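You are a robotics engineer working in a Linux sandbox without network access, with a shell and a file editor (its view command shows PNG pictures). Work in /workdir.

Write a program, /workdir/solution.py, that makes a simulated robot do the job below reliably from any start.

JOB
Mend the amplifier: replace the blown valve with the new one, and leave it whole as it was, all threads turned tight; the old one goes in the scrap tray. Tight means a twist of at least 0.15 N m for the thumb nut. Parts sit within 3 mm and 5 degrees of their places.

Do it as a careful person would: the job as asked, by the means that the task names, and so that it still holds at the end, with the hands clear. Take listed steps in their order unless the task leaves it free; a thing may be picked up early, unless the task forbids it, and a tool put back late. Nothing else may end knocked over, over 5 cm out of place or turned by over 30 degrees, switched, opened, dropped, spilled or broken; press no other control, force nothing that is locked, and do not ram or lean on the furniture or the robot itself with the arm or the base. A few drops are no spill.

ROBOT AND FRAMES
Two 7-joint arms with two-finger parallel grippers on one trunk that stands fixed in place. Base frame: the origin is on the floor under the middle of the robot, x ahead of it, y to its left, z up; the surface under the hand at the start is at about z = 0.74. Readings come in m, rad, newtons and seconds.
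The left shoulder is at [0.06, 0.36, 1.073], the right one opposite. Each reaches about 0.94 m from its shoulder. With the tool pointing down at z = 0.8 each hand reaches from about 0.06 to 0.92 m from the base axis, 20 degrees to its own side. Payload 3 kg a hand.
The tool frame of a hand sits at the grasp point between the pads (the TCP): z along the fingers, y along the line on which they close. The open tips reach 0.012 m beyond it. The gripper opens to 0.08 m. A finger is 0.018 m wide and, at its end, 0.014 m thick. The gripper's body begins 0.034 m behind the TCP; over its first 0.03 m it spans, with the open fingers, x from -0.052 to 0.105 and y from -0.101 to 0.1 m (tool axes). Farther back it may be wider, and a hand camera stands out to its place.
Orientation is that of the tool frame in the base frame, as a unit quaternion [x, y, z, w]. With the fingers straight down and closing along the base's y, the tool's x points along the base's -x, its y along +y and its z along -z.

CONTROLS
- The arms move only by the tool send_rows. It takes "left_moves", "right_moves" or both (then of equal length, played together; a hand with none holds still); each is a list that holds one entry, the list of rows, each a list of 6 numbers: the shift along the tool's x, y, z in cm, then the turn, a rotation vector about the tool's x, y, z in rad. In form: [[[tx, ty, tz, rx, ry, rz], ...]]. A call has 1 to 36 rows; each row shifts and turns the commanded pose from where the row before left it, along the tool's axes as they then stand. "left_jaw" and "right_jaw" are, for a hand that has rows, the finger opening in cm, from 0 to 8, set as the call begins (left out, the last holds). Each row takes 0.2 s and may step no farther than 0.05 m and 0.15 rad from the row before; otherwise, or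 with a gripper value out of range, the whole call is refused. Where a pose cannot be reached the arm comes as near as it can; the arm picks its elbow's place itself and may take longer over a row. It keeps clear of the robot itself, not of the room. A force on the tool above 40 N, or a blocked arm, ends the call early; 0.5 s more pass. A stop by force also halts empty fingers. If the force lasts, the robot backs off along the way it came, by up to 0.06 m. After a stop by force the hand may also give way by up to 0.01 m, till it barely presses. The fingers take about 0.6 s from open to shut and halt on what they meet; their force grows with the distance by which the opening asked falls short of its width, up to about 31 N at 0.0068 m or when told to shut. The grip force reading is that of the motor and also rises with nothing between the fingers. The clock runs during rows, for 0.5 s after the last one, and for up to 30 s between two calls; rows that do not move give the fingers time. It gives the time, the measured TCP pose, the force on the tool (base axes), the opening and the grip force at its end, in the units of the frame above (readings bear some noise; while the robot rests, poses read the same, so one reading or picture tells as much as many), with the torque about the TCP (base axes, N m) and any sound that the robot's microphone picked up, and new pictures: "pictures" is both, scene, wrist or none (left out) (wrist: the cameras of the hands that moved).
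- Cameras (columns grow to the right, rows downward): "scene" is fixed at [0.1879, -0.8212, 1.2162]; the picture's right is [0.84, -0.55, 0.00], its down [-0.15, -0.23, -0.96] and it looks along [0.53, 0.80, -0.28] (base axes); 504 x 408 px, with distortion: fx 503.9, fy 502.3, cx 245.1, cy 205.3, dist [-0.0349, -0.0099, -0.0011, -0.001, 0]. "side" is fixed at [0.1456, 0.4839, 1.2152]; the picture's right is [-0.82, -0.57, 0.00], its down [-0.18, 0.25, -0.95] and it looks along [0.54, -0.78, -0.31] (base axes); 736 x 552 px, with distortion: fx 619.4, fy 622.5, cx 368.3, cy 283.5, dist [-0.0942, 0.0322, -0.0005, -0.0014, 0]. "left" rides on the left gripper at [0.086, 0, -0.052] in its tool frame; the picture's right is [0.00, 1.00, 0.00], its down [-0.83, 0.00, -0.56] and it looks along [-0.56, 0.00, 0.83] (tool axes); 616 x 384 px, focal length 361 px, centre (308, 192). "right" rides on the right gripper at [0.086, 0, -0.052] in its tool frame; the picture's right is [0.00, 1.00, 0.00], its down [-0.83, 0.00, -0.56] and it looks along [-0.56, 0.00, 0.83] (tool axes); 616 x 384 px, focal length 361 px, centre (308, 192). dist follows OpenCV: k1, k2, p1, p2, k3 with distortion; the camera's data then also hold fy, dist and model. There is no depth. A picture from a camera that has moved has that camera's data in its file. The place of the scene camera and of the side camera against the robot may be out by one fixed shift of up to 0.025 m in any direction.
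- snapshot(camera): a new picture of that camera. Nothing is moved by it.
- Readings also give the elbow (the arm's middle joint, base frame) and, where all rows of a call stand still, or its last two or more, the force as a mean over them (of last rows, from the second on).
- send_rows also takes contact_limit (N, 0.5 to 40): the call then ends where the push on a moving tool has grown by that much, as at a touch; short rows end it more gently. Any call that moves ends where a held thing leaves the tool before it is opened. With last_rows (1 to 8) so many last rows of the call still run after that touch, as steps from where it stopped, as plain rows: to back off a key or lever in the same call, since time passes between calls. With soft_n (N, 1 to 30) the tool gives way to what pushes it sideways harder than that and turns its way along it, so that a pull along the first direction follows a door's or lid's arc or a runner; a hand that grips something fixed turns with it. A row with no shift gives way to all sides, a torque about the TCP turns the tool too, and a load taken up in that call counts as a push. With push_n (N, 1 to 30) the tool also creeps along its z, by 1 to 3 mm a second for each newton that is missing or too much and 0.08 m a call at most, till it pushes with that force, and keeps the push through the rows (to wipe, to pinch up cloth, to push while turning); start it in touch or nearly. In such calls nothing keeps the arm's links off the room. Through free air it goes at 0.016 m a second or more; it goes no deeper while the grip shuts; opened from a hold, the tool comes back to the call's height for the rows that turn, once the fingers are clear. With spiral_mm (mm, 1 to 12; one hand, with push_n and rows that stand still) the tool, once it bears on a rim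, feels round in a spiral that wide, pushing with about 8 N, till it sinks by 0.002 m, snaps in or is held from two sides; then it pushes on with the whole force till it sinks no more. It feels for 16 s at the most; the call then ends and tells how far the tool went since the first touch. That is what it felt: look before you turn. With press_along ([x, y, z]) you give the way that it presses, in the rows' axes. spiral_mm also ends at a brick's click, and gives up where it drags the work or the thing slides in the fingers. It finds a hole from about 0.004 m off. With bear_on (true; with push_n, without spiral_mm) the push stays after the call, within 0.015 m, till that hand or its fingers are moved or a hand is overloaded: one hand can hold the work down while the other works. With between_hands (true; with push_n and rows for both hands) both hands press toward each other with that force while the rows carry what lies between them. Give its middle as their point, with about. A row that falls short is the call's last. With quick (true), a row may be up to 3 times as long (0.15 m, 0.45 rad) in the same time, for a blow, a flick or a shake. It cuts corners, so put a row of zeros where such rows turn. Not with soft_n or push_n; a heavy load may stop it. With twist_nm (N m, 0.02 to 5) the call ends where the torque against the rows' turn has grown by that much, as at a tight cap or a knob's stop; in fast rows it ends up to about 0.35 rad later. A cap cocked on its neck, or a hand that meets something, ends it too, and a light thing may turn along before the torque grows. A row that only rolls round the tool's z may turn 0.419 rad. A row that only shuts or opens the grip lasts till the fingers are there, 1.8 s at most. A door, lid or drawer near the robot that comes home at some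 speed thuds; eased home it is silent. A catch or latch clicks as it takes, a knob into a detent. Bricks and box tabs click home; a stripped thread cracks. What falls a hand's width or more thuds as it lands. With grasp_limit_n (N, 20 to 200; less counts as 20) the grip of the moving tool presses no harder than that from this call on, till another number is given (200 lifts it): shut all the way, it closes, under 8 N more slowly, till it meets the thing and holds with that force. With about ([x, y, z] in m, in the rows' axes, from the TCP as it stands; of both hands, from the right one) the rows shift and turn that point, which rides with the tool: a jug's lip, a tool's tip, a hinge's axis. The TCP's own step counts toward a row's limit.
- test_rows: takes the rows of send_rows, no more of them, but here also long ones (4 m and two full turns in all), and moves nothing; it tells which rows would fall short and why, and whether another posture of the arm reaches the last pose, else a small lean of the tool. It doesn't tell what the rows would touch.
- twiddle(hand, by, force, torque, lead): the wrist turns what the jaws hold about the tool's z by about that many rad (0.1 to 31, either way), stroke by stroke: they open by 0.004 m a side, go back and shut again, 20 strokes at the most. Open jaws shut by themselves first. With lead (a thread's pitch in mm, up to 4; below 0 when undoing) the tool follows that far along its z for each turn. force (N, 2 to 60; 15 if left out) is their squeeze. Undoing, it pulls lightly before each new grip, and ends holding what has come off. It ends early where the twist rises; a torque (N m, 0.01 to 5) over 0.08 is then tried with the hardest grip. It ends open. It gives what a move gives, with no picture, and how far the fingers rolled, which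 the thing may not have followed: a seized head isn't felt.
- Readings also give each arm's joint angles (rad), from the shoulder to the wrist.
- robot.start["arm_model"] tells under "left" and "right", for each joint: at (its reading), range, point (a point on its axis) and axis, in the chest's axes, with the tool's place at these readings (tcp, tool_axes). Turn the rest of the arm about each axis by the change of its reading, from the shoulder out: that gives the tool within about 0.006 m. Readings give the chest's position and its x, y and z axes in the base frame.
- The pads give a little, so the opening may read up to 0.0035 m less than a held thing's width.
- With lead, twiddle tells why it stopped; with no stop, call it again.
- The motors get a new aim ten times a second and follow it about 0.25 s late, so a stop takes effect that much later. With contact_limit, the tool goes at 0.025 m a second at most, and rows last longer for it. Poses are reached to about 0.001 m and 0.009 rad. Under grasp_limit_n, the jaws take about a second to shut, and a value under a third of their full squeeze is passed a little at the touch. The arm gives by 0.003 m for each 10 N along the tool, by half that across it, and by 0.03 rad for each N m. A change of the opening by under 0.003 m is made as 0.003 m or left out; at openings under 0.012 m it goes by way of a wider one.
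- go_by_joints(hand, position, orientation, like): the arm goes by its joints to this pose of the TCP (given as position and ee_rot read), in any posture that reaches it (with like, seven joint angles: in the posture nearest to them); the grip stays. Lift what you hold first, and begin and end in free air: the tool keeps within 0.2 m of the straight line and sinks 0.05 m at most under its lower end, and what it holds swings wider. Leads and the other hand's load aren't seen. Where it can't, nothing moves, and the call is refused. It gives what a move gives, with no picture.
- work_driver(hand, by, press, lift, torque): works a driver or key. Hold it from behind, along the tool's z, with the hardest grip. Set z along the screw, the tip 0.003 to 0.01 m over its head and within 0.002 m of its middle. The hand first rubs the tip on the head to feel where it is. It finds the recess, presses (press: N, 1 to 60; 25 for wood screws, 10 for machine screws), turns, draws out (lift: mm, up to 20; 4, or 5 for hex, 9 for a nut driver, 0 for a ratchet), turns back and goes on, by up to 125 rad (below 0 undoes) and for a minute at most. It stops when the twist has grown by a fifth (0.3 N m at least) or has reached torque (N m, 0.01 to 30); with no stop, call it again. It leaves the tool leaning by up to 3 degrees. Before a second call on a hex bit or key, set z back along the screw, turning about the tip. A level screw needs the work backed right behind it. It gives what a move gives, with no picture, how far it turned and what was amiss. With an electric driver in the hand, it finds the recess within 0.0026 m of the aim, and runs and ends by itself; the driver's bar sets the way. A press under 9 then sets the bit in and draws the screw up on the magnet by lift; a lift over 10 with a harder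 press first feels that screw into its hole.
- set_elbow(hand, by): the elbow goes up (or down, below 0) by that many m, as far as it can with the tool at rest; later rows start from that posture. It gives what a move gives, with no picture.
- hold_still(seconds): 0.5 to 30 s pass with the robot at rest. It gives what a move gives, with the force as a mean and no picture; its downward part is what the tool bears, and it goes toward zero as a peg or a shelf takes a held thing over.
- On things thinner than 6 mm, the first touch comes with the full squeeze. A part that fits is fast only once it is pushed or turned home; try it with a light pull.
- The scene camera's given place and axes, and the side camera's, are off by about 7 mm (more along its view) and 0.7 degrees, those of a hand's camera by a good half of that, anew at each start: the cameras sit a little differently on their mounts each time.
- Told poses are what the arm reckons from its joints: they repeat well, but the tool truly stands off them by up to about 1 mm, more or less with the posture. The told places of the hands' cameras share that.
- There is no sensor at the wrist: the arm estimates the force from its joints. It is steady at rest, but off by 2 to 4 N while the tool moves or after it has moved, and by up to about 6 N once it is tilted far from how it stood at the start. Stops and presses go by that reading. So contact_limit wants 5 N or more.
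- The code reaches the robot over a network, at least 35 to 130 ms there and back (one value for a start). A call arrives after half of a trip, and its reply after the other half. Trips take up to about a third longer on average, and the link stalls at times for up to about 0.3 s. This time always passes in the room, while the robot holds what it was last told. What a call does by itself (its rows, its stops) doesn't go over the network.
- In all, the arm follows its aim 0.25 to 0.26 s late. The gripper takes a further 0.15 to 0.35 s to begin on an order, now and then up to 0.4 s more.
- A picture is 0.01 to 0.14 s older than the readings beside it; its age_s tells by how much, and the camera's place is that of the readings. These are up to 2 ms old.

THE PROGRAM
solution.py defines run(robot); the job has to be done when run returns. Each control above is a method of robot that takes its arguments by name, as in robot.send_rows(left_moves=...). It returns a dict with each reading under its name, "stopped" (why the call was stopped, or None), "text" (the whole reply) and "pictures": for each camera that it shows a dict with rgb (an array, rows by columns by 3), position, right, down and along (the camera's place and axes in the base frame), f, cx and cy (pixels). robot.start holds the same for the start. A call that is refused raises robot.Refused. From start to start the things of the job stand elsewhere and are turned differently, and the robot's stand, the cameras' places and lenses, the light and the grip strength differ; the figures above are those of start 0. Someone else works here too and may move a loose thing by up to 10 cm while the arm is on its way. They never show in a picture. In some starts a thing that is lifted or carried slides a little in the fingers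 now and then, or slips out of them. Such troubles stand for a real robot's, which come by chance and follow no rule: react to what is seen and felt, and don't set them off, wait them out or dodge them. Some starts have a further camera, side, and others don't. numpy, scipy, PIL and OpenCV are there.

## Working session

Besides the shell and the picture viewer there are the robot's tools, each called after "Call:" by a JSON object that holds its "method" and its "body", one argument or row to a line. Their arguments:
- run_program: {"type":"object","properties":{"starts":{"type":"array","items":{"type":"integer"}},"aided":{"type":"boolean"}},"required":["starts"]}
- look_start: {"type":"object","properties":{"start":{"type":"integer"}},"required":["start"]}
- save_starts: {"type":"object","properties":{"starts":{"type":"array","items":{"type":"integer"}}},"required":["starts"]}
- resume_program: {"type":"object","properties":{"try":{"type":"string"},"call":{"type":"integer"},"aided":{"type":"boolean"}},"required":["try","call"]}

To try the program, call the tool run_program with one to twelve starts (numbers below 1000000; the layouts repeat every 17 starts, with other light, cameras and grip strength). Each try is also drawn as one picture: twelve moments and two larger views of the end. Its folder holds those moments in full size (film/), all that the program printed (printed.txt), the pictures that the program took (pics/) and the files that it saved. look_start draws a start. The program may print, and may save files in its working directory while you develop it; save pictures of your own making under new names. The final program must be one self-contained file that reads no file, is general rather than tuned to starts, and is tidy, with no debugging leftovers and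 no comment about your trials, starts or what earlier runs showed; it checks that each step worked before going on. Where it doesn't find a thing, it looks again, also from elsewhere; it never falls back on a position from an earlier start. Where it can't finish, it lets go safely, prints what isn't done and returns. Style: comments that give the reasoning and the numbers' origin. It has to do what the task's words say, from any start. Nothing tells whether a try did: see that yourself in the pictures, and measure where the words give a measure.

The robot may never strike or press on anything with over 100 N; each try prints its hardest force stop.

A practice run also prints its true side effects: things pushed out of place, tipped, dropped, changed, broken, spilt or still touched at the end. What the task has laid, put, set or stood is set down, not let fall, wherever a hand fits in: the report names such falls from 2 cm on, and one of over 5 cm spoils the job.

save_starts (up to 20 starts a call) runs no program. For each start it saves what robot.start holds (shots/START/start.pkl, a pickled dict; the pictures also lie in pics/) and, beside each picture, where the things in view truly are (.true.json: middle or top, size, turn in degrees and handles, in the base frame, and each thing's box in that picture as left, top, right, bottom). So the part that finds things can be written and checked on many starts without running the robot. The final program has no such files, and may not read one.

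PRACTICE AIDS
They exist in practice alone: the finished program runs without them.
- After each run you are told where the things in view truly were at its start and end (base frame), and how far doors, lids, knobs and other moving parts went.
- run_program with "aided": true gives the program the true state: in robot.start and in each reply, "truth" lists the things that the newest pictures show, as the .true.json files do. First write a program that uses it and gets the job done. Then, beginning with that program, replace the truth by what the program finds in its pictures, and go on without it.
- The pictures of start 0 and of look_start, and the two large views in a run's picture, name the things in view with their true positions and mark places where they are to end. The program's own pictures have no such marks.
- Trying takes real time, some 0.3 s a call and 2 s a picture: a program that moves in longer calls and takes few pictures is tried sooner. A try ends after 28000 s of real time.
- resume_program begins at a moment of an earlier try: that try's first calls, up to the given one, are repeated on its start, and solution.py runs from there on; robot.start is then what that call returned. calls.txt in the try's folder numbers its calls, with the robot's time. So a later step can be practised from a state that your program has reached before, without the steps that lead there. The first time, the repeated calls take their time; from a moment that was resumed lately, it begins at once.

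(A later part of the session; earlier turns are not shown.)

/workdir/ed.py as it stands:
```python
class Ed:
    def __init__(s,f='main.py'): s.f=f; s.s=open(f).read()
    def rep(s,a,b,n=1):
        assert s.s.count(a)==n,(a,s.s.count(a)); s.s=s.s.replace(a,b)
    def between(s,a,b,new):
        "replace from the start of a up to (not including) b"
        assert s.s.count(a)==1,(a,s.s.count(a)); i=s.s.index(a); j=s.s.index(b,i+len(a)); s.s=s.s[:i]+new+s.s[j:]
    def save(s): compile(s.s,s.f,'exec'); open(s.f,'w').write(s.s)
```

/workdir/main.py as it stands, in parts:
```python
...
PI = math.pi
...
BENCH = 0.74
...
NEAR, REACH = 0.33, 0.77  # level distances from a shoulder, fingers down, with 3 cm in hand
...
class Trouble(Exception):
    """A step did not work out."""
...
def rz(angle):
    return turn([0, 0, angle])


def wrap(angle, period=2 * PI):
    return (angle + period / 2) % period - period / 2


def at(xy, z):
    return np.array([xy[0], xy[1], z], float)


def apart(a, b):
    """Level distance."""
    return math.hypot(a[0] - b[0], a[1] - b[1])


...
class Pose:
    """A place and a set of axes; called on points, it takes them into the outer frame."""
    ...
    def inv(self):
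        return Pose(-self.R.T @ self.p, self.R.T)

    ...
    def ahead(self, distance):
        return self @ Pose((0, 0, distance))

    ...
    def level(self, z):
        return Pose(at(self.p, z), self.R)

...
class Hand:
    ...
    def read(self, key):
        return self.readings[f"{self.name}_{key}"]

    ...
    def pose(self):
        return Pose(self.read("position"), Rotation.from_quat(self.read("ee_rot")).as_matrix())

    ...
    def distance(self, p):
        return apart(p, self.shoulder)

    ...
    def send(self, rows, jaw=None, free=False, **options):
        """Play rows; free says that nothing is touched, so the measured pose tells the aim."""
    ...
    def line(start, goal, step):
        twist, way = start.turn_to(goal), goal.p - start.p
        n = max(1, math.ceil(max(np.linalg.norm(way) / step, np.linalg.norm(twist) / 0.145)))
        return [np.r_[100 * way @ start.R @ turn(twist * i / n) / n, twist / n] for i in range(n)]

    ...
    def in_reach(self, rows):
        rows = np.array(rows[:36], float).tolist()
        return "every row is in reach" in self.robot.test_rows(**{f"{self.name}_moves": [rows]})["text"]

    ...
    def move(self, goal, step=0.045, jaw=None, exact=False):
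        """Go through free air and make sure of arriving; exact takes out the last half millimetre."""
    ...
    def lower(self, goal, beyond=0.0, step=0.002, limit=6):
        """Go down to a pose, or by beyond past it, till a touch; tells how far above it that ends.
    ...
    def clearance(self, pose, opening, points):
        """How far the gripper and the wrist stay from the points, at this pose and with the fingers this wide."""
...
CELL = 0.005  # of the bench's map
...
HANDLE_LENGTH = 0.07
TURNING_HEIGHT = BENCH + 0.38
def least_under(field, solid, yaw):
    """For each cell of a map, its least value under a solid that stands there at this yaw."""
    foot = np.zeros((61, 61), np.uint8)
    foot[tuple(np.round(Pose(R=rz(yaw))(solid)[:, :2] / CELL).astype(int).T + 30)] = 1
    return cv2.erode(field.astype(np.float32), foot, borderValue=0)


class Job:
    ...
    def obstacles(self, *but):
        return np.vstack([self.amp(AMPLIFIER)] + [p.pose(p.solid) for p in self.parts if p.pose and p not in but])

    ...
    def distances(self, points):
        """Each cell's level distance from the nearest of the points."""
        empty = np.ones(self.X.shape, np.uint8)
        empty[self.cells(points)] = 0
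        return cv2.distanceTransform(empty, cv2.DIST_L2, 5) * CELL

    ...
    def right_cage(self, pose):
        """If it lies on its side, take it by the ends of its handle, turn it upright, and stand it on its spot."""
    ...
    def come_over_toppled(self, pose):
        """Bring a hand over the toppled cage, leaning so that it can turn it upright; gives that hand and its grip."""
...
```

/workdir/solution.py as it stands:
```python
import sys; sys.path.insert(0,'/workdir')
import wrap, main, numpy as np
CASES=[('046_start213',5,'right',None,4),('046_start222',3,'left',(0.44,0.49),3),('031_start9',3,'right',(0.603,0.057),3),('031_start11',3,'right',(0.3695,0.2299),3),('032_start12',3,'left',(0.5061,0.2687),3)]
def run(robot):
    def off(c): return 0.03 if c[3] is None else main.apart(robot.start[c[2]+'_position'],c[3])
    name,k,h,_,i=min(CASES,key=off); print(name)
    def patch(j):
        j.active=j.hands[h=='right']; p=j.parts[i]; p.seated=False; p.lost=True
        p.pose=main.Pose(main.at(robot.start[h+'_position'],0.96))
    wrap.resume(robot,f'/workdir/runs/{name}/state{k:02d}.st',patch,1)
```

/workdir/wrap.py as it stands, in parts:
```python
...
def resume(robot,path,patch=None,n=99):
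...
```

Call:
{"method": "resume_program", "body": {
  "try": "031_start11",
  "call": 457,
  "aided": true
}}

```text
start 11: the program ran to its end; ended at 1202 s after 178 calls; force stops 0; side effects: none; picture: runs/052_start11/film.png
truly, at the start (base frame, m): valve retainer middle [0.656, -0.195, 0.884], turned -90.0 degrees; valve cage middle [0.656, -0.195, 0.864], turned -90.0 degrees; valve middle [0.656, -0.15, 0.837], turned -90.0 degrees; valve middle [0.494, -0.334, 0.794], turned -93.0 degrees; thumb nut middle [0.656, -0.195, 0.895], turned -90.0 degrees; thumb nut middle [0.656, -0.094, 0.922], turned -90.0 degrees; thumb nut middle [0.656, -0.296, 0.922], turned -90.0 degrees; blown valve middle [0.656, -0.24, 0.837], turned -90.0 degrees; scrap top [0.498, -0.041, 0.744], turned -82.0 degrees; diffuser block middle [0.541, -0.483, 0.781], turned -96.0 degrees; red patch lead middle [0.653, 0.225, 0.743]; diffuser block middle [0.617, -0.483, 0.781], turned -91.0 degrees; diffuser block middle [0.693, -0.48, 0.793], turned -95.0 degrees; red plug middle [0.554, 0.206, 0.746], turned 90.0 degrees; red plug middle [0.554, 0.244, 0.746], turned 90.0 degrees; valve holder middle [0.494, -0.334, 0.751], turned -93.0 degrees
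truly, at the end (base frame, m): valve retainer middle [0.656, -0.195, 0.884], turned -90.0 degrees; valve cage middle [0.367, 0.233, 0.814], turned -109.0 degrees; valve middle [0.656, -0.15, 0.837], turned -90.0 degrees; valve middle [0.494, -0.334, 0.794], turned -93.0 degrees; thumb nut middle [0.656, -0.195, 0.895], turned -90.0 degrees; thumb nut middle [0.661, 0.089, 0.747], turned 45.0 degrees; thumb nut middle [0.59, 0.09, 0.747], turned 35.0 degrees; blown valve middle [0.656, -0.24, 0.837], turned -90.0 degrees; scrap top [0.498, -0.041, 0.744], turned -82.0 degrees; diffuser block middle [0.465, -0.56, 0.757], turned -84.0 degrees; diffuser block middle [0.465, -0.71, 0.757], turned -85.0 degrees; diffuser block middle [0.465, -0.485, 0.757], turned -90.0 degrees
046_start213
Trying again: the retainer fell and is not to be found.
Trying again: the retainer fell and is not to be found.
Trying again: the retainer fell and is not to be found.
Trying again: the retainer fell and is not to be found.
Trying again: the retainer fell and is not to be found.
Stopped: the retainer fell and is not to be found.
Not done: take off the retainer.
```

Call:
{"method": "resume_program", "body": {
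  "try": "032_start12",
  "call": 298,
  "aided": true
}}

```text
start 12: the program ran to its end; ended at 1047 s after 211 calls; force stops 0; side effects: none; picture: runs/053_start12/film.png
truly, at the start (base frame, m): valve retainer middle [0.656, 0.005, 0.884], turned -90.0 degrees; valve cage middle [0.656, 0.005, 0.864], turned -90.0 degrees; valve middle [0.656, 0.05, 0.837], turned -90.0 degrees; valve middle [0.478, -0.138, 0.794], turned -81.0 degrees; thumb nut middle [0.656, 0.005, 0.895], turned -90.0 degrees; thumb nut middle [0.656, 0.106, 0.922], turned -90.0 degrees; thumb nut middle [0.656, -0.096, 0.922], turned -90.0 degrees; blown valve middle [0.656, -0.04, 0.837], turned -90.0 degrees; scrap top [0.517, 0.069, 0.744], turned -112.0 degrees; diffuser block middle [0.617, -0.283, 0.781], turned -91.0 degrees; diffuser block middle [0.541, -0.283, 0.781], turned -96.0 degrees; diffuser block middle [0.693, -0.28, 0.793], turned -95.0 degrees; diffuser block middle [0.769, -0.28, 0.793], turned -92.0 degrees; diffuser block middle [0.538, -0.36, 0.769], turned -87.0 degrees; diffuser block middle [0.465, -0.285, 0.757], turned -90.0 degrees; valve holder middle [0.478, -0.138, 0.751], turned -81.0 degrees
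truly, at the end (base frame, m): valve retainer middle [0.656, 0.005, 0.884], turned -90.0 degrees; valve cage middle [0.676, 0.204, 0.848], turned -113.0 degrees; valve middle [0.656, 0.05, 0.837], turned -90.0 degrees; valve middle [0.478, -0.138, 0.794], turned -81.0 degrees; thumb nut middle [0.656, 0.005, 0.895], turned -90.0 degrees; thumb nut middle [0.704, 0.276, 0.75], turned -51.0 degrees; thumb nut middle [0.648, 0.268, 0.747], turned 64.0 degrees; blown valve middle [0.656, -0.04, 0.837], turned -90.0 degrees; scrap top [0.423, 0.063, 0.744], turned -86.0 degrees; diffuser block middle [0.465, -0.51, 0.757], turned -85.0 degrees
032_start12
Trying again: the left hand did not get to [0.645 0.229 0.883]: out of reach.
Trying again: the cage fell and is not to be found.
Trying again: the cage fell and is not to be found.
Trying again: the cage fell and is not to be found.
Trying again: the cage fell and is not to be found.
Stopped: the cage fell and is not to be found.
Not done: take off the cage.
```

```bash
cd /workdir; grep -v PIC runs/053_start12/log.txt | sed 's/attempt>put_aside>take>hand_for>//' | cut -c1-230 | sed -n 8,34p; sed -n 455,459p runs/031_start11/calls.txt | cut -c1-200; grep -n "^#45[5-8] " runs/031_start11/log.txt | cut -c1-220; grep -n DROP runs/031_start11/log.txt | cut -c1-220
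```

```text
#10 t=489 l find_fallen>right_cage>come_over_toppled>rise>move  p=[0.5501, 0.404, 1.1205] yaw=-1.890 q7=-1.99 q=-0.1,-0.2,0.0,2.2,0.0,1.2 el=1.40 F=[-0.2, 0.5, -2.3] Tz=-0.1 o=0.0798 g=0.1 
#11 REFUSED find_fallen>right_cage>come_over_toppled>swing go_by_joints it found no way there; nothing moved [0.6975798224171811, 0.20565807348889356, 1.1363780551295453]
#12 t=493 l find_fallen>right_cage>come_over_toppled>swing position=[0.694663554465327, 0.20776304076622334, 1.138113345226724] orientation=[0.9396161608888334, -0.26449026610563, -0.204569309635666, 0.07292302028227977] like=[0.2
#14 t=494 l find_fallen>right_cage>come_over_toppled>move jaw=8.0 p=[0.6938, 0.2075, 1.1379] yaw=2.640 q7=-3.25 q=-0.1,0.9,0.9,0.6,-0.5,2.2 el=1.22 F=[-0.3, 1.5, -0.3] Tz=0.08 o=0.0798 g=0.0 
#15 t=494 l find_fallen>right_cage>come_over_toppled>move  p=[0.6946, 0.2082, 1.1378] yaw=2.640 q7=-3.26 q=-0.1,0.9,0.9,0.6,-0.5,2.2 el=1.22 F=[-0.8, 1.1, -0.4] Tz=0.06 o=0.0798 g=0.0 
#16 t=496 l find_fallen>right_cage>come_over_toppled>move  p=[0.6956, 0.2072, 1.1389] yaw=2.633 q7=-3.29 q=-0.1,1.0,0.8,0.5,-0.5,2.2 el=1.21 F=[0.1, 1.3, 1.0] Tz=-0.01 o=0.0798 g=0.0 
#17 t=497 l find_fallen>right_cage>come_over_toppled>move  p=[0.6945, 0.2082, 1.1374] yaw=2.642 q7=-3.26 q=-0.1,0.9,0.9,0.6,-0.5,2.2 el=1.22 F=[-1.1, 2.0, -1.1] Tz=0.09 o=0.0798 g=0.1 
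#18 t=510 l find_fallen>right_cage contact_limit=8 p=[0.6934, 0.2068, 0.8199] yaw=2.642 q7=-3.19 q=-0.3,1.1,0.8,1.3,-0.6,1.5 el=1.17 F=[-1.2, -0.2, 0.6] Tz=-0.06 o=0.0798 g=0.1 
#19 t=512 l find_fallen>right_cage contact_limit=8 p=[0.685, 0.2063, 0.8019] yaw=2.642 q7=-3.18 q=-0.3,1.1,0.8,1.3,-0.6,1.4 el=1.16 F=[1.8, 0.3, 0.5] Tz=-0.01 o=0.0798 g=0.1 
#20 t=514 l find_fallen>right_cage>grip jaw=0 p=[0.6848, 0.2063, 0.8015] yaw=2.642 q7=-3.18 q=-0.3,1.1,0.8,1.3,-0.6,1.4 el=1.17 F=[3.1, 0.6, -0.9] Tz=0.03 o=0.0699 g=37.5 
#22 t=520 l find_fallen>right_cage>move  p=[0.6852, 0.2072, 1.1198] yaw=2.641 q7=-3.21 q=-0.3,0.8,0.9,0.9,-0.4,2.0 el=1.25 F=[-1.2, 2.0, -3.6] Tz=0.04 o=0.0699 g=37.0 
#24 t=523 l find_fallen>right_cage>move  p=[0.6845, 0.2079, 1.1201] yaw=2.634 q7=-3.26 q=-1.0,0.4,1.2,2.3,-0.4,-0.5 el=1.35 F=[3.6, -3.9, -2.2] Tz=-0.09 o=0.0699 g=37.0 
    SLID cage #24 ake>hand_for>find_fallen>right_cage>move z=1.120 d=[0.6, 0.5, 0.4] tilt 65->-67 o=0.0699
#25 REACH find_fallen>right_cage>carry>travel>route>in_reach left hand would fall short: row 3, 4, 5 (row 3: joint 6 at its end (1 is at the shoulder); short by 0.025 m and 0.035 rad; another posture of the arm reaches the last po
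#26 t=524 l find_fallen>right_cage>carry>travel>rise>move  p=[0.6853, 0.2078, 1.1402] yaw=2.637 q7=-3.20 q=-1.1,0.4,1.3,2.3,-0.4,-0.4 el=1.36 F=[3.7, -4.5, -2.7] Tz=-0.12 o=0.0699 g=36.8 
#27 REFUSED find_fallen>right_cage>carry>travel>swing go_by_joints it found no way there; nothing moved [0.4200000000000002, 0.42000000000000104, 1.1400000000000001]
#28 REACH find_fallen>right_cage>carry>travel>move>route>in_reach left hand would fall short: row 4, 7, 8 (row 4: joint 6 at its end (1 is at the shoulder); short by 0.007 m and 0.017 rad; another posture of the arm reaches the la
#29 t=526 l find_fallen>right_cage>carry>travel>move  p=[0.557, 0.3094, 1.1284] yaw=2.881 q7=-3.42 q=-2.3,0.4,2.3,2.8,-0.0,-0.6 el=1.39 F=[1.0, -3.3, -1.8] Tz=0.04 o=0.0699 g=36.6 
#30 t=528 l find_fallen>right_cage>carry>travel>move  p=[0.4907, 0.3646, 1.1245] yaw=3.008 q7=-3.63 q=-2.5,0.6,2.6,3.0,0.2,-0.6 el=1.37 F=[3.6, -2.4, -3.1] Tz=-0.14 o=0.0699 g=36.8 
#31 t=528 l find_fallen>right_cage>carry>travel>move  p=[0.4908, 0.3652, 1.1252] yaw=3.015 q7=-3.62 q=-2.5,0.6,2.6,3.0,0.2,-0.6 el=1.37 F=[1.2, -3.5, -0.6] Tz=-0.06 o=0.0699 g=37.6 
#32 t=529 l find_fallen>right_cage>carry>travel>move  p=[0.4902, 0.366, 1.1254] yaw=3.015 q7=-3.63 q=-2.5,0.6,2.6,3.0,0.2,-0.6 el=1.37 F=[0.1, -3.1, -2.9] Tz=0.02 o=0.0699 g=36.8 
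    TROUBLE the left hand did not get to [0.42 0.42 1.12]: out of reach
#33 REACH find_fallen>right_cage>carry>travel>route>in_reach left hand would fall short: row 6, 7, 8, 9, 10, 11, 12, 13, 14, 15, 16, 17, 18, 19, 20, 21 (row 6: joint 2, 7 at its end (1 is at the shoulder); short by 0.003 m and 0.0
#34 t=530 l find_fallen>right_cage>carry>travel>rise>move  p=[0.4913, 0.3662, 1.1407] yaw=3.012 q7=-3.64 q=-2.6,0.7,2.6,3.0,0.3,-0.5 el=1.37 F=[4.0, -3.8, -1.9] Tz=0.03 o=0.0699 g=36.8 
#35 REFUSED find_fallen>right_cage>carry>travel>swing go_by_joints it found no way there; nothing moved [0.4200000000000002, 0.42000000000000104, 1.1400000000000001]
#36 REACH find_fallen>right_cage>carry>travel>move>route>in_reach left hand would fall short: row 6, 7, 8, 9, 10, 11, 12, 13, 14, 15, 16, 17, 18, 19, 20, 21 (row 6: joint 2, 7 at its end (1 is at the shoulder); short by 0.003 m an
#37 t=532 l find_fallen>right_cage>carry>travel>move  p=[0.4728, 0.3791, 1.1346] yaw=2.235 q7=-3.64 q=-2.2,1.7,1.8,2.8,-0.9,0.7 el=1.04 F=[3.5, -5.2, -2.1] Tz=-0.23 o=0.0699 g=37.0 
455 651.1 s send_rows
456 652.9 s send_rows
457 656.5 s go_by_joints
458 658.0 s send_rows
459 660.0 s go_by_joints
490:#457 t=650 r attempt>put_aside>set_down>carry>travel>move  p=[0.3695, 0.2299, 1.0991] yaw=1.568 q7=-0.30 q=0.5,0.5,0.8,1.5,-0.3,1.3 el=1.33 F=[1.5, -1.1, -1.2] Tz=-0.11 o=0.0 g=29.6 
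493:#458 t=651 r attempt>back_off>grip jaw=4.0 p=[0.3695, 0.2299, 1.0991] yaw=1.568 q7=-0.30 q=0.5,0.5,0.8,1.5,-0.3,1.3 el=1.33 F=[1.5, -1.2, -1.2] Tz=-0.1 o=0.0399 g=0.0 
241:    DROP right cage nut [0.5904, 0.0895, 0.9129] own>carry>travel>lower [([0.656, -0.195, 0.895], 0), ([0.656, -0.094, 0.922], 0), ([0.59, 0.09, 0.747], 0)]
393:    DROP left cage nut [0.6598, 0.0902, 0.784] own>carry>travel>lower [([0.656, -0.195, 0.895], 0), ([0.659, 0.089, 0.747], 0), ([0.59, 0.089, 0.747], 0)]
489:    DROP cage [0.3695, 0.2299, 1.0991] down>carry>travel>move [([0.293, 0.297, 0.773], 90)]
```

View /workdir/runs/053_start12/film.png

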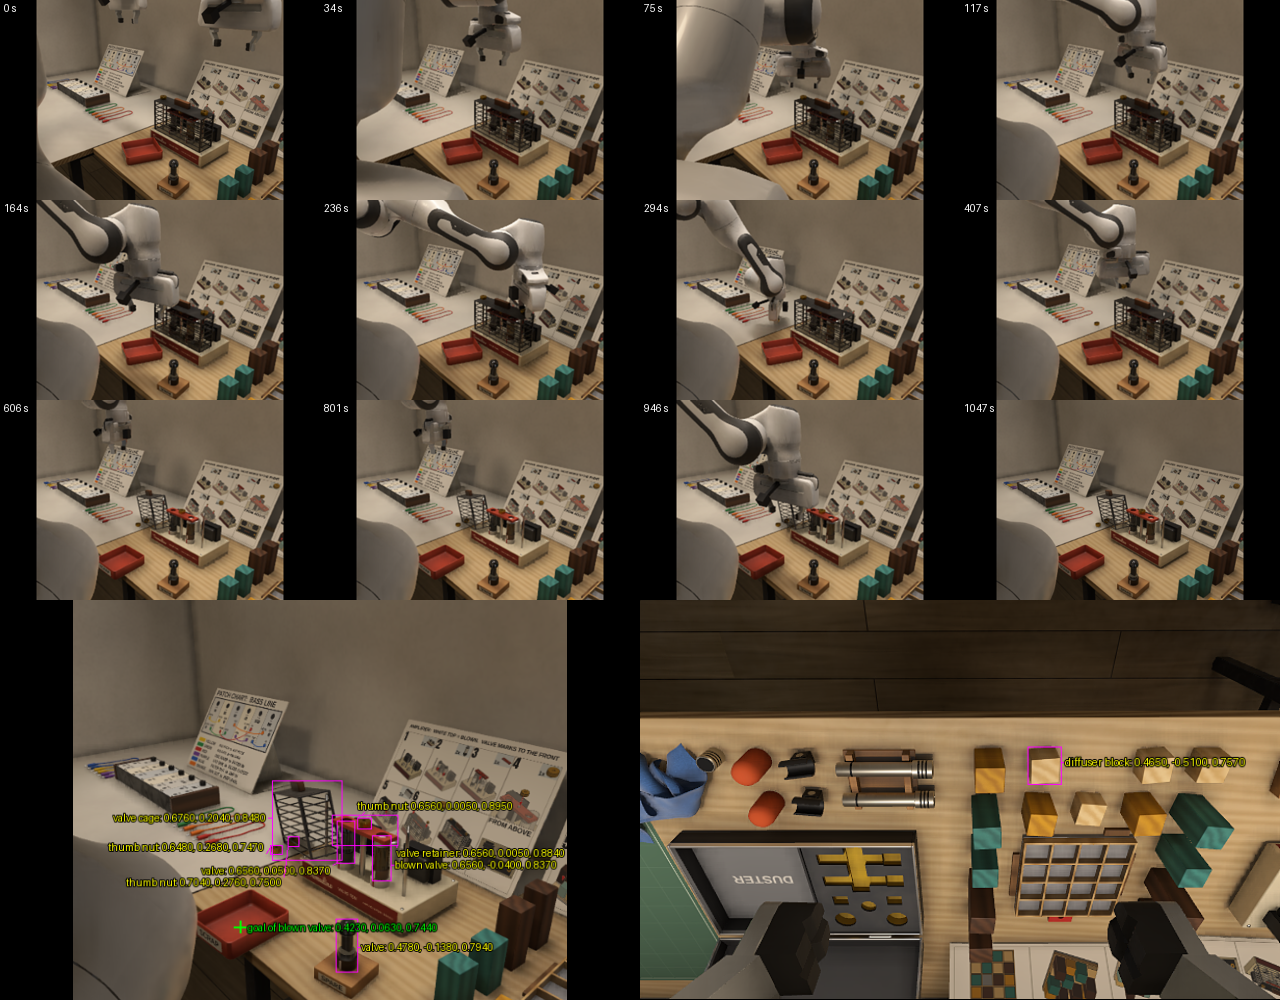

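```bash
cd /workdir && grep -h "DROP cage" runs/*/log.txt | cut -c1-200; echo; grep -l "cage slipped" runs/*/printed.txt | while read f; do echo $f $(grep -c "cage slipped" $f) $(tail -1 $f | cut -c1-80); done; echo; for p in "retainer slipped" "nut slipped" "valve slipped"; do echo $p; grep -l "$p" runs/04[0-6]*/printed.txt runs/03[3-9]*/printed.txt 2>/dev/null| wc -l; done
```

```text
    DROP cage [0.6603, 0.3096, 1.0998] down>carry>travel>move [([0.742, 0.328, 0.814], 0)]
    DROP cage [0.3695, 0.2299, 1.0991] down>carry>travel>move [([0.293, 0.297, 0.773], 90)]
    DROP cage [0.706, 0.098, 1.1003] down>carry>travel>move [([0.706, 0.055, 0.962], 0)]
    DROP cage [0.3801, 0.2711, 1.0537] own>carry>travel>lower [([0.379, 0.315, 0.814], 0)]
    DROP cage [0.603, 0.057, 1.0996] down>carry>travel>move [([0.628, 0.097, 0.773], 90)]
    DROP cage [0.5061, 0.2687, 1.1001] down>carry>travel>move [([0.625, 0.242, 0.801], 90)]
    DROP cage [0.6555, -0.1454, 1.075] eat>carry>travel>lower [([0.655, -0.144, 0.864], 0)]
    DROP cage [0.5597, 0.1293, 0.951] own>carry>travel>lower [([0.561, 0.129, 0.814], 0)]

runs/046_start222/printed.txt 1 Not done: take off the cage; take off the retainer's nut; take off the retainer;
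runs/046_start223/printed.txt 1 The new valve is in, and the amplifier is closed and tight.

retainer slipped
1
nut slipped
2
valve slipped
0
```

```bash
cd /workdir && python - <<'EOF'
from ed import Ed
e=Ed()
e.rep('''    def free_spot(self, part, holder=None):
''','''    def room(self, points):
        """Each cell's distance from the points, from what is not bare bench, and from a line 3 cm within its edge."""
        bare = cv2.distanceTransform(self.bare.astype(np.uint8), cv2.DIST_L2, 5) * CELL
        return np.min([bare, self.inland - 0.03, self.distances(points) - 0.005], 0)

    def free_spot(self, part, holder=None):
''')
e.rep('''        room = np.minimum(cv2.distanceTransform(self.bare.astype(np.uint8), cv2.DIST_L2, 5) * CELL, self.inland - 0.03)
        room = np.minimum(room, self.distances(points) - 0.005)
''','''        room = self.room(points)
''')
e.between('''    def right_cage(self, pose):''','''    def come_over_toppled(self, pose):''','''    def right_cage(self, pose):
        """If it lies on its side, take it by the ends of its handle, turn it upright, and stand it on the bench."""
        if not pose:
            return
        part = self.cage
        hand, grip = self.come_over_toppled(pose)
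        part.pose, part.held = pose, grip.inv()
        for goal in ((pose @ grip).ahead(-0.02), pose @ grip):
            if hand.send(hand.line(hand.aim, goal, 0.01), contact_limit=8)["stopped"]:
                raise Trouble(f"something is in the way to the handle of the {part.name}")
        if abs(hand.grip(0) - HANDLE_LENGTH) > 0.005:
            raise Trouble(f"the handle of the {part.name} is not between the fingers")
        hand.load = part
        try:
            hand.move(hand.aim.level(TURNING_HEIGHT), 0.015)
            hand.move(Pose(hand.aim.p, rz(pose.yaw) @ grip.R))
            hand.move(self.over_free_bench(hand, part))
        finally:  # this grip is of no use for anything else, so the cage goes down wherever it is by now
            if hand.load:
                hand.lower(hand.aim.level(BENCH + grip.p[2]), 0.02, step=0.008, limit=8)
                hand.load, part.pose = None, hand.pose @ part.held
                hand.grip(0.08)
                hand.move(hand.aim.ahead(-0.05), 0.015)
        raise Trouble(f"the {part.name} lay on its side")

    def over_free_bench(self, hand, part):
        """The nearest pose at the hand's height from which it can lower its load onto bare bench."""
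        points, held = np.vstack([self.obstacles(part), self.clutter]), hand.aim @ part.held
        places = [Pose((self.X[i, j], self.Y[i, j], BENCH), rz(yaw)) for yaw in held.yaw + np.arange(-2, 3) * PI / 6
                  for i, j in 4 * np.argwhere(least_under(self.room(points), part.solid, yaw)[::4, ::4] > 0.01)]
        places.sort(key=lambda place: apart(place.p, held.p) + 0.1 * abs(wrap(place.yaw - held.yaw)))
        for goal in (place @ part.held.inv() for place in places[:150]):
            above = goal.level(hand.aim.p[2])
            rows = hand.line(hand.aim, above, 0.045) + hand.line(above, goal, 0.045)
            if hand.clearance(goal, 0.08, points) > 0.005 and hand.in_reach(rows):
                return above
        raise Trouble(f"the {hand.name} hand reaches no free place for the {part.name}")

''')
e.save()
EOF
awk 'length>120{print FILENAME": "FNR}' main.py
cat > stub_toppled.py <<'EOF'
import sys; sys.path.insert(0,'/workdir')
import wrap, main, numpy as np
CASES=[('046_start222',3,'left',(0.44,0.49),3),('031_start9',3,'right',(0.603,0.057),3),('031_start11',3,'right',(0.3695,0.2299),3),('032_start12',3,'left',(0.5061,0.2687),3)]
def run(robot):
    def off(c): return main.apart(robot.start[c[2]+'_position'],c[3])
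    name,k,h,_,i=min(CASES,key=off); print(name,robot.start[h+'_position'])
    def patch(j):
        j.active=j.hands[h=='right']; p=j.parts[i]; p.seated=False; p.lost=True
        p.pose=main.Pose(main.at(robot.start[h+'_position'],0.96))
    wrap.resume(robot,f'/workdir/runs/{name}/state{k:02d}.st',patch,1)
EOF
cp stub_toppled.py solution.py; grep -n "^#1 " runs/052_start11/log.txt | cut -c1-200; sed -n 445,457p runs/031_start11/calls.txt; grep -n "^#4[45][0-9] " runs/031_start11/log.txt | cut -c1-130
```

```text
2:#1 t=653 r attempt>put_aside>take>hand_for>find_fallen>three_views>views>watch>travel>swing position=[0.2012954212867728, -0.616304795389069, 1.012210424103054] orientation=[0.02200964807590473, 0.9
445 639.5 s snapshot
446 641.7 s send_rows
447 641.7 s test_rows
448 644.0 s send_rows
449 644.8 s send_rows
450 644.8 s test_rows
451 644.9 s test_rows
452 647.4 s send_rows
453 648.9 s send_rows
454 650.0 s send_rows
455 651.1 s send_rows
456 652.9 s send_rows
457 656.5 s go_by_joints
476:#440 t=631 r attempt>put_aside>take>take_off_seat>travel>swing position=[0.6567125386979384, -0.19562054359844, 1.012] orienta
477:#441 t=633 r attempt>put_aside>take>take_off_seat>travel>move jaw=3.4 p=[0.6563, -0.1962, 0.9792] yaw=1.565 q7=-1.18 q=-0.2,0.
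478:#442 t=633 r attempt>put_aside>take>take_off_seat>close_on>move jaw=3.4 p=[0.657, -0.1959, 0.9792] yaw=1.565 q7=-1.18 q=-0.1,0
479:#443 t=634 r attempt>put_aside>take>take_off_seat>close_on>move  p=[0.6569, -0.1945, 0.9794] yaw=1.574 q7=-1.19 q=-0.2,0.3,0.5
480:#444 t=635 r attempt>put_aside>take>take_off_seat>close_on>move  p=[0.6561, -0.1963, 0.9793] yaw=1.574 q7=-1.18 q=-0.1,0.3,0.5
481:#445 t=636 r attempt>put_aside>take>take_off_seat>close_on>move  p=[0.657, -0.1957, 0.979] yaw=1.564 q7=-1.18 q=-0.1,0.3,0.5,1
482:#446 t=638 r attempt>put_aside>take>take_off_seat>close_on>lower contact_limit=8 p=[0.6569, -0.1959, 0.9297] yaw=1.564 q7=-1.1
483:#447 t=639 r attempt>put_aside>take>take_off_seat>close_on>grip jaw=0 p=[0.657, -0.1958, 0.9295] yaw=1.564 q7=-1.15 q=-0.1,0.4
484:#448 t=639 PIC p054_right_lift-note_hold.pkl
486:#449 t=642 r attempt>put_aside>take>take_off_seat>lift  p=[0.6569, -0.1964, 0.9432] yaw=1.562 q7=-1.16 q=-0.1,0.4,0.4,1.9,-0.2
487:#451 t=644 r attempt>put_aside>take>take_off_seat>lift>move  p=[0.657, -0.1955, 1.0746] yaw=1.564 q7=-1.22 q=-0.2,0.2,0.5,1.8,
488:#452 t=645 r attempt>put_aside>set_down>carry>travel>rise>move  p=[0.657, -0.1959, 1.0998] yaw=1.564 q7=-1.23 q=-0.2,0.2,0.5,1
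490:#457 t=650 r attempt>put_aside>set_down>carry>travel>move  p=[0.3695, 0.2299, 1.0991] yaw=1.568 q7=-0.30 q=0.5,0.5,0.8,1.5,-0.
493:#458 t=651 r attempt>back_off>grip jaw=4.0 p=[0.3695, 0.2299, 1.0991] yaw=1.568 q7=-0.30 q=0.5,0.5,0.8,1.5,-0.3,1.3 el=1.33 F=
494:#459 t=653 r attempt>back_off  p=[0.3689, 0.2303, 1.1494] yaw=1.568 q7=-0.31 q=0.5,0.4,0.8,1.4,-0.3,1.4 el=1.33 F=[0.1, -3.1, 
```

Call:
{"method": "resume_program", "body": {
  "try": "031_start11",
  "call": 454,
  "aided": true
}}

```text
start 11: the program ran to its end; ended at 734 s after 44 calls; force stops 0; side effects: none; picture: runs/054_start11/film.png
truly, at the start (base frame, m): valve retainer middle [0.656, -0.195, 0.884], turned -90.0 degrees; valve cage middle [0.656, -0.195, 0.864], turned -90.0 degrees; valve middle [0.656, -0.15, 0.837], turned -90.0 degrees; valve middle [0.494, -0.334, 0.794], turned -93.0 degrees; thumb nut middle [0.656, -0.195, 0.895], turned -90.0 degrees; thumb nut middle [0.656, -0.094, 0.922], turned -90.0 degrees; thumb nut middle [0.656, -0.296, 0.922], turned -90.0 degrees; blown valve middle [0.656, -0.24, 0.837], turned -90.0 degrees; scrap top [0.498, -0.041, 0.744], turned -82.0 degrees; diffuser block middle [0.541, -0.483, 0.781], turned -96.0 degrees; red patch lead middle [0.653, 0.225, 0.743]; diffuser block middle [0.617, -0.483, 0.781], turned -91.0 degrees; diffuser block middle [0.693, -0.48, 0.793], turned -95.0 degrees; red plug middle [0.554, 0.206, 0.746], turned 90.0 degrees; red plug middle [0.554, 0.244, 0.746], turned 90.0 degrees; valve holder middle [0.494, -0.334, 0.751], turned -93.0 degrees
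truly, at the end (base frame, m): valve retainer middle [0.656, -0.195, 0.884], turned -90.0 degrees; valve cage middle [0.371, 0.228, 0.814], turned -90.0 degrees; valve middle [0.656, -0.15, 0.837], turned -90.0 degrees; valve middle [0.494, -0.334, 0.794], turned -93.0 degrees; thumb nut middle [0.656, -0.195, 0.895], turned -90.0 degrees; thumb nut middle [0.661, 0.089, 0.747], turned 45.0 degrees; thumb nut middle [0.59, 0.09, 0.747], turned 35.0 degrees; blown valve middle [0.656, -0.24, 0.837], turned -90.0 degrees; scrap top [0.498, -0.041, 0.744], turned -82.0 degrees; diffuser block middle [0.465, -0.56, 0.757], turned -84.0 degrees; diffuser block middle [0.465, -0.71, 0.757], turned -85.0 degrees; diffuser block middle [0.465, -0.485, 0.757], turned -90.0 degrees
031_start11 [0.3692, 0.23, 1.099]
The new valve is in, and the amplifier is closed and tight.
```

Call:
{"method": "resume_program", "body": {
  "try": "032_start12",
  "call": 298,
  "aided": true
}}

```text
start 12: the program ran to its end; ended at 629 s after 110 calls; force stops 0; side effects: none; picture: runs/055_start12/film.png
truly, at the start (base frame, m): valve retainer middle [0.656, 0.005, 0.884], turned -90.0 degrees; valve cage middle [0.656, 0.005, 0.864], turned -90.0 degrees; valve middle [0.656, 0.05, 0.837], turned -90.0 degrees; valve middle [0.478, -0.138, 0.794], turned -81.0 degrees; thumb nut middle [0.656, 0.005, 0.895], turned -90.0 degrees; thumb nut middle [0.656, 0.106, 0.922], turned -90.0 degrees; thumb nut middle [0.656, -0.096, 0.922], turned -90.0 degrees; blown valve middle [0.656, -0.04, 0.837], turned -90.0 degrees; scrap top [0.517, 0.069, 0.744], turned -112.0 degrees; diffuser block middle [0.617, -0.283, 0.781], turned -91.0 degrees; diffuser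 block middle [0.541, -0.283, 0.781], turned -96.0 degrees; diffuser block middle [0.693, -0.28, 0.793], turned -95.0 degrees; diffuser block middle [0.769, -0.28, 0.793], turned -92.0 degrees; diffuser block middle [0.538, -0.36, 0.769], turned -87.0 degrees; diffuser block middle [0.465, -0.285, 0.757], turned -90.0 degrees; valve holder middle [0.478, -0.138, 0.751], turned -81.0 degrees
truly, at the end (base frame, m): valve retainer middle [0.656, 0.005, 0.884], turned -90.0 degrees; valve cage middle [0.421, 0.42, 0.814], turned -90.0 degrees; valve middle [0.656, 0.05, 0.837], turned -90.0 degrees; valve middle [0.478, -0.138, 0.794], turned -81.0 degrees; thumb nut middle [0.656, 0.005, 0.895], turned -90.0 degrees; thumb nut middle [0.727, 0.279, 0.747], turned 2.0 degrees; thumb nut middle [0.648, 0.268, 0.747], turned 64.0 degrees; blown valve middle [0.656, -0.04, 0.837], turned -90.0 degrees; scrap top [0.423, 0.063, 0.744], turned -86.0 degrees; diffuser block middle [0.465, -0.51, 0.757], turned -85.0 degrees
032_start12 [0.5063, 0.2688, 1.1002]
Trying again: the cage lay on its side.
The new valve is in, and the amplifier is closed and tight.
```

```bash
cd /workdir && grep -E "FALLEN|TROUBLE" runs/054_start11/log.txt runs/055_start12/log.txt | cut -c1-200; cp main.py solution.py && cp main.py main_056.py && python -c "import ast;ast.parse(open('solution.py').read())" && (python -m pyflakes solution.py 2>&1 | head); awk 'length>120{print FILENAME": "FNR}' solution.py; grep -nE "^(import|from) " solution.py; grep -n "open(" solution.py; wc -l solution.py
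```

```text
runs/054_start11/log.txt:    FALLEN cage at [0.368, 0.2326, 0.8145] yaw -19.5 tilt 0.0 ERR [1.0, -0.4, 0.5] yaw -0.5 truetilt 0
runs/055_start12/log.txt:    TROUBLE the cage lay on its side
runs/055_start12/log.txt:    FALLEN cage at [0.8017, 0.3966, 0.8145] yaw -29.3 tilt 0.0 ERR [1.7, -1.4, 0.5] yaw -0.3 truetilt 0
runs/055_start12/log.txt:    TROUBLE the left hand did not get to [0.849 0.482 1.111]: out of reach
runs/055_start12/log.txt:    TROUBLE the left hand did not get to [0.869 0.516 1.169]: out of reach
python3.13: No module named pyflakes
7:import contextlib
8:import functools
9:import itertools
10:import math
12:import cv2
13:import numpy as np
14:from scipy.optimize import least_squares
15:from scipy.spatial import KDTree
16:from scipy.spatial.transform import Rotation
1851 solution.py
```

```bash
cd /workdir && python - <<'EOF'
from ed import Ed
e=Ed()
e.rep('''        places.sort(key=lambda place: apart(place.p, held.p) + 0.1 * abs(wrap(place.yaw - held.yaw)))
''','''        places = sorted((place for place in places if NEAR < hand.distance(place.p) < REACH),
                        key=lambda place: apart(place.p, held.p) + 0.1 * abs(wrap(place.yaw - held.yaw)))
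''')
e.save()
EOF
cp main.py solution.py; cp main.py main_056.py; awk 'length>120{print FILENAME": "FNR}' solution.py; python -c "import solution; print('ok')"
```

```text
ok
```

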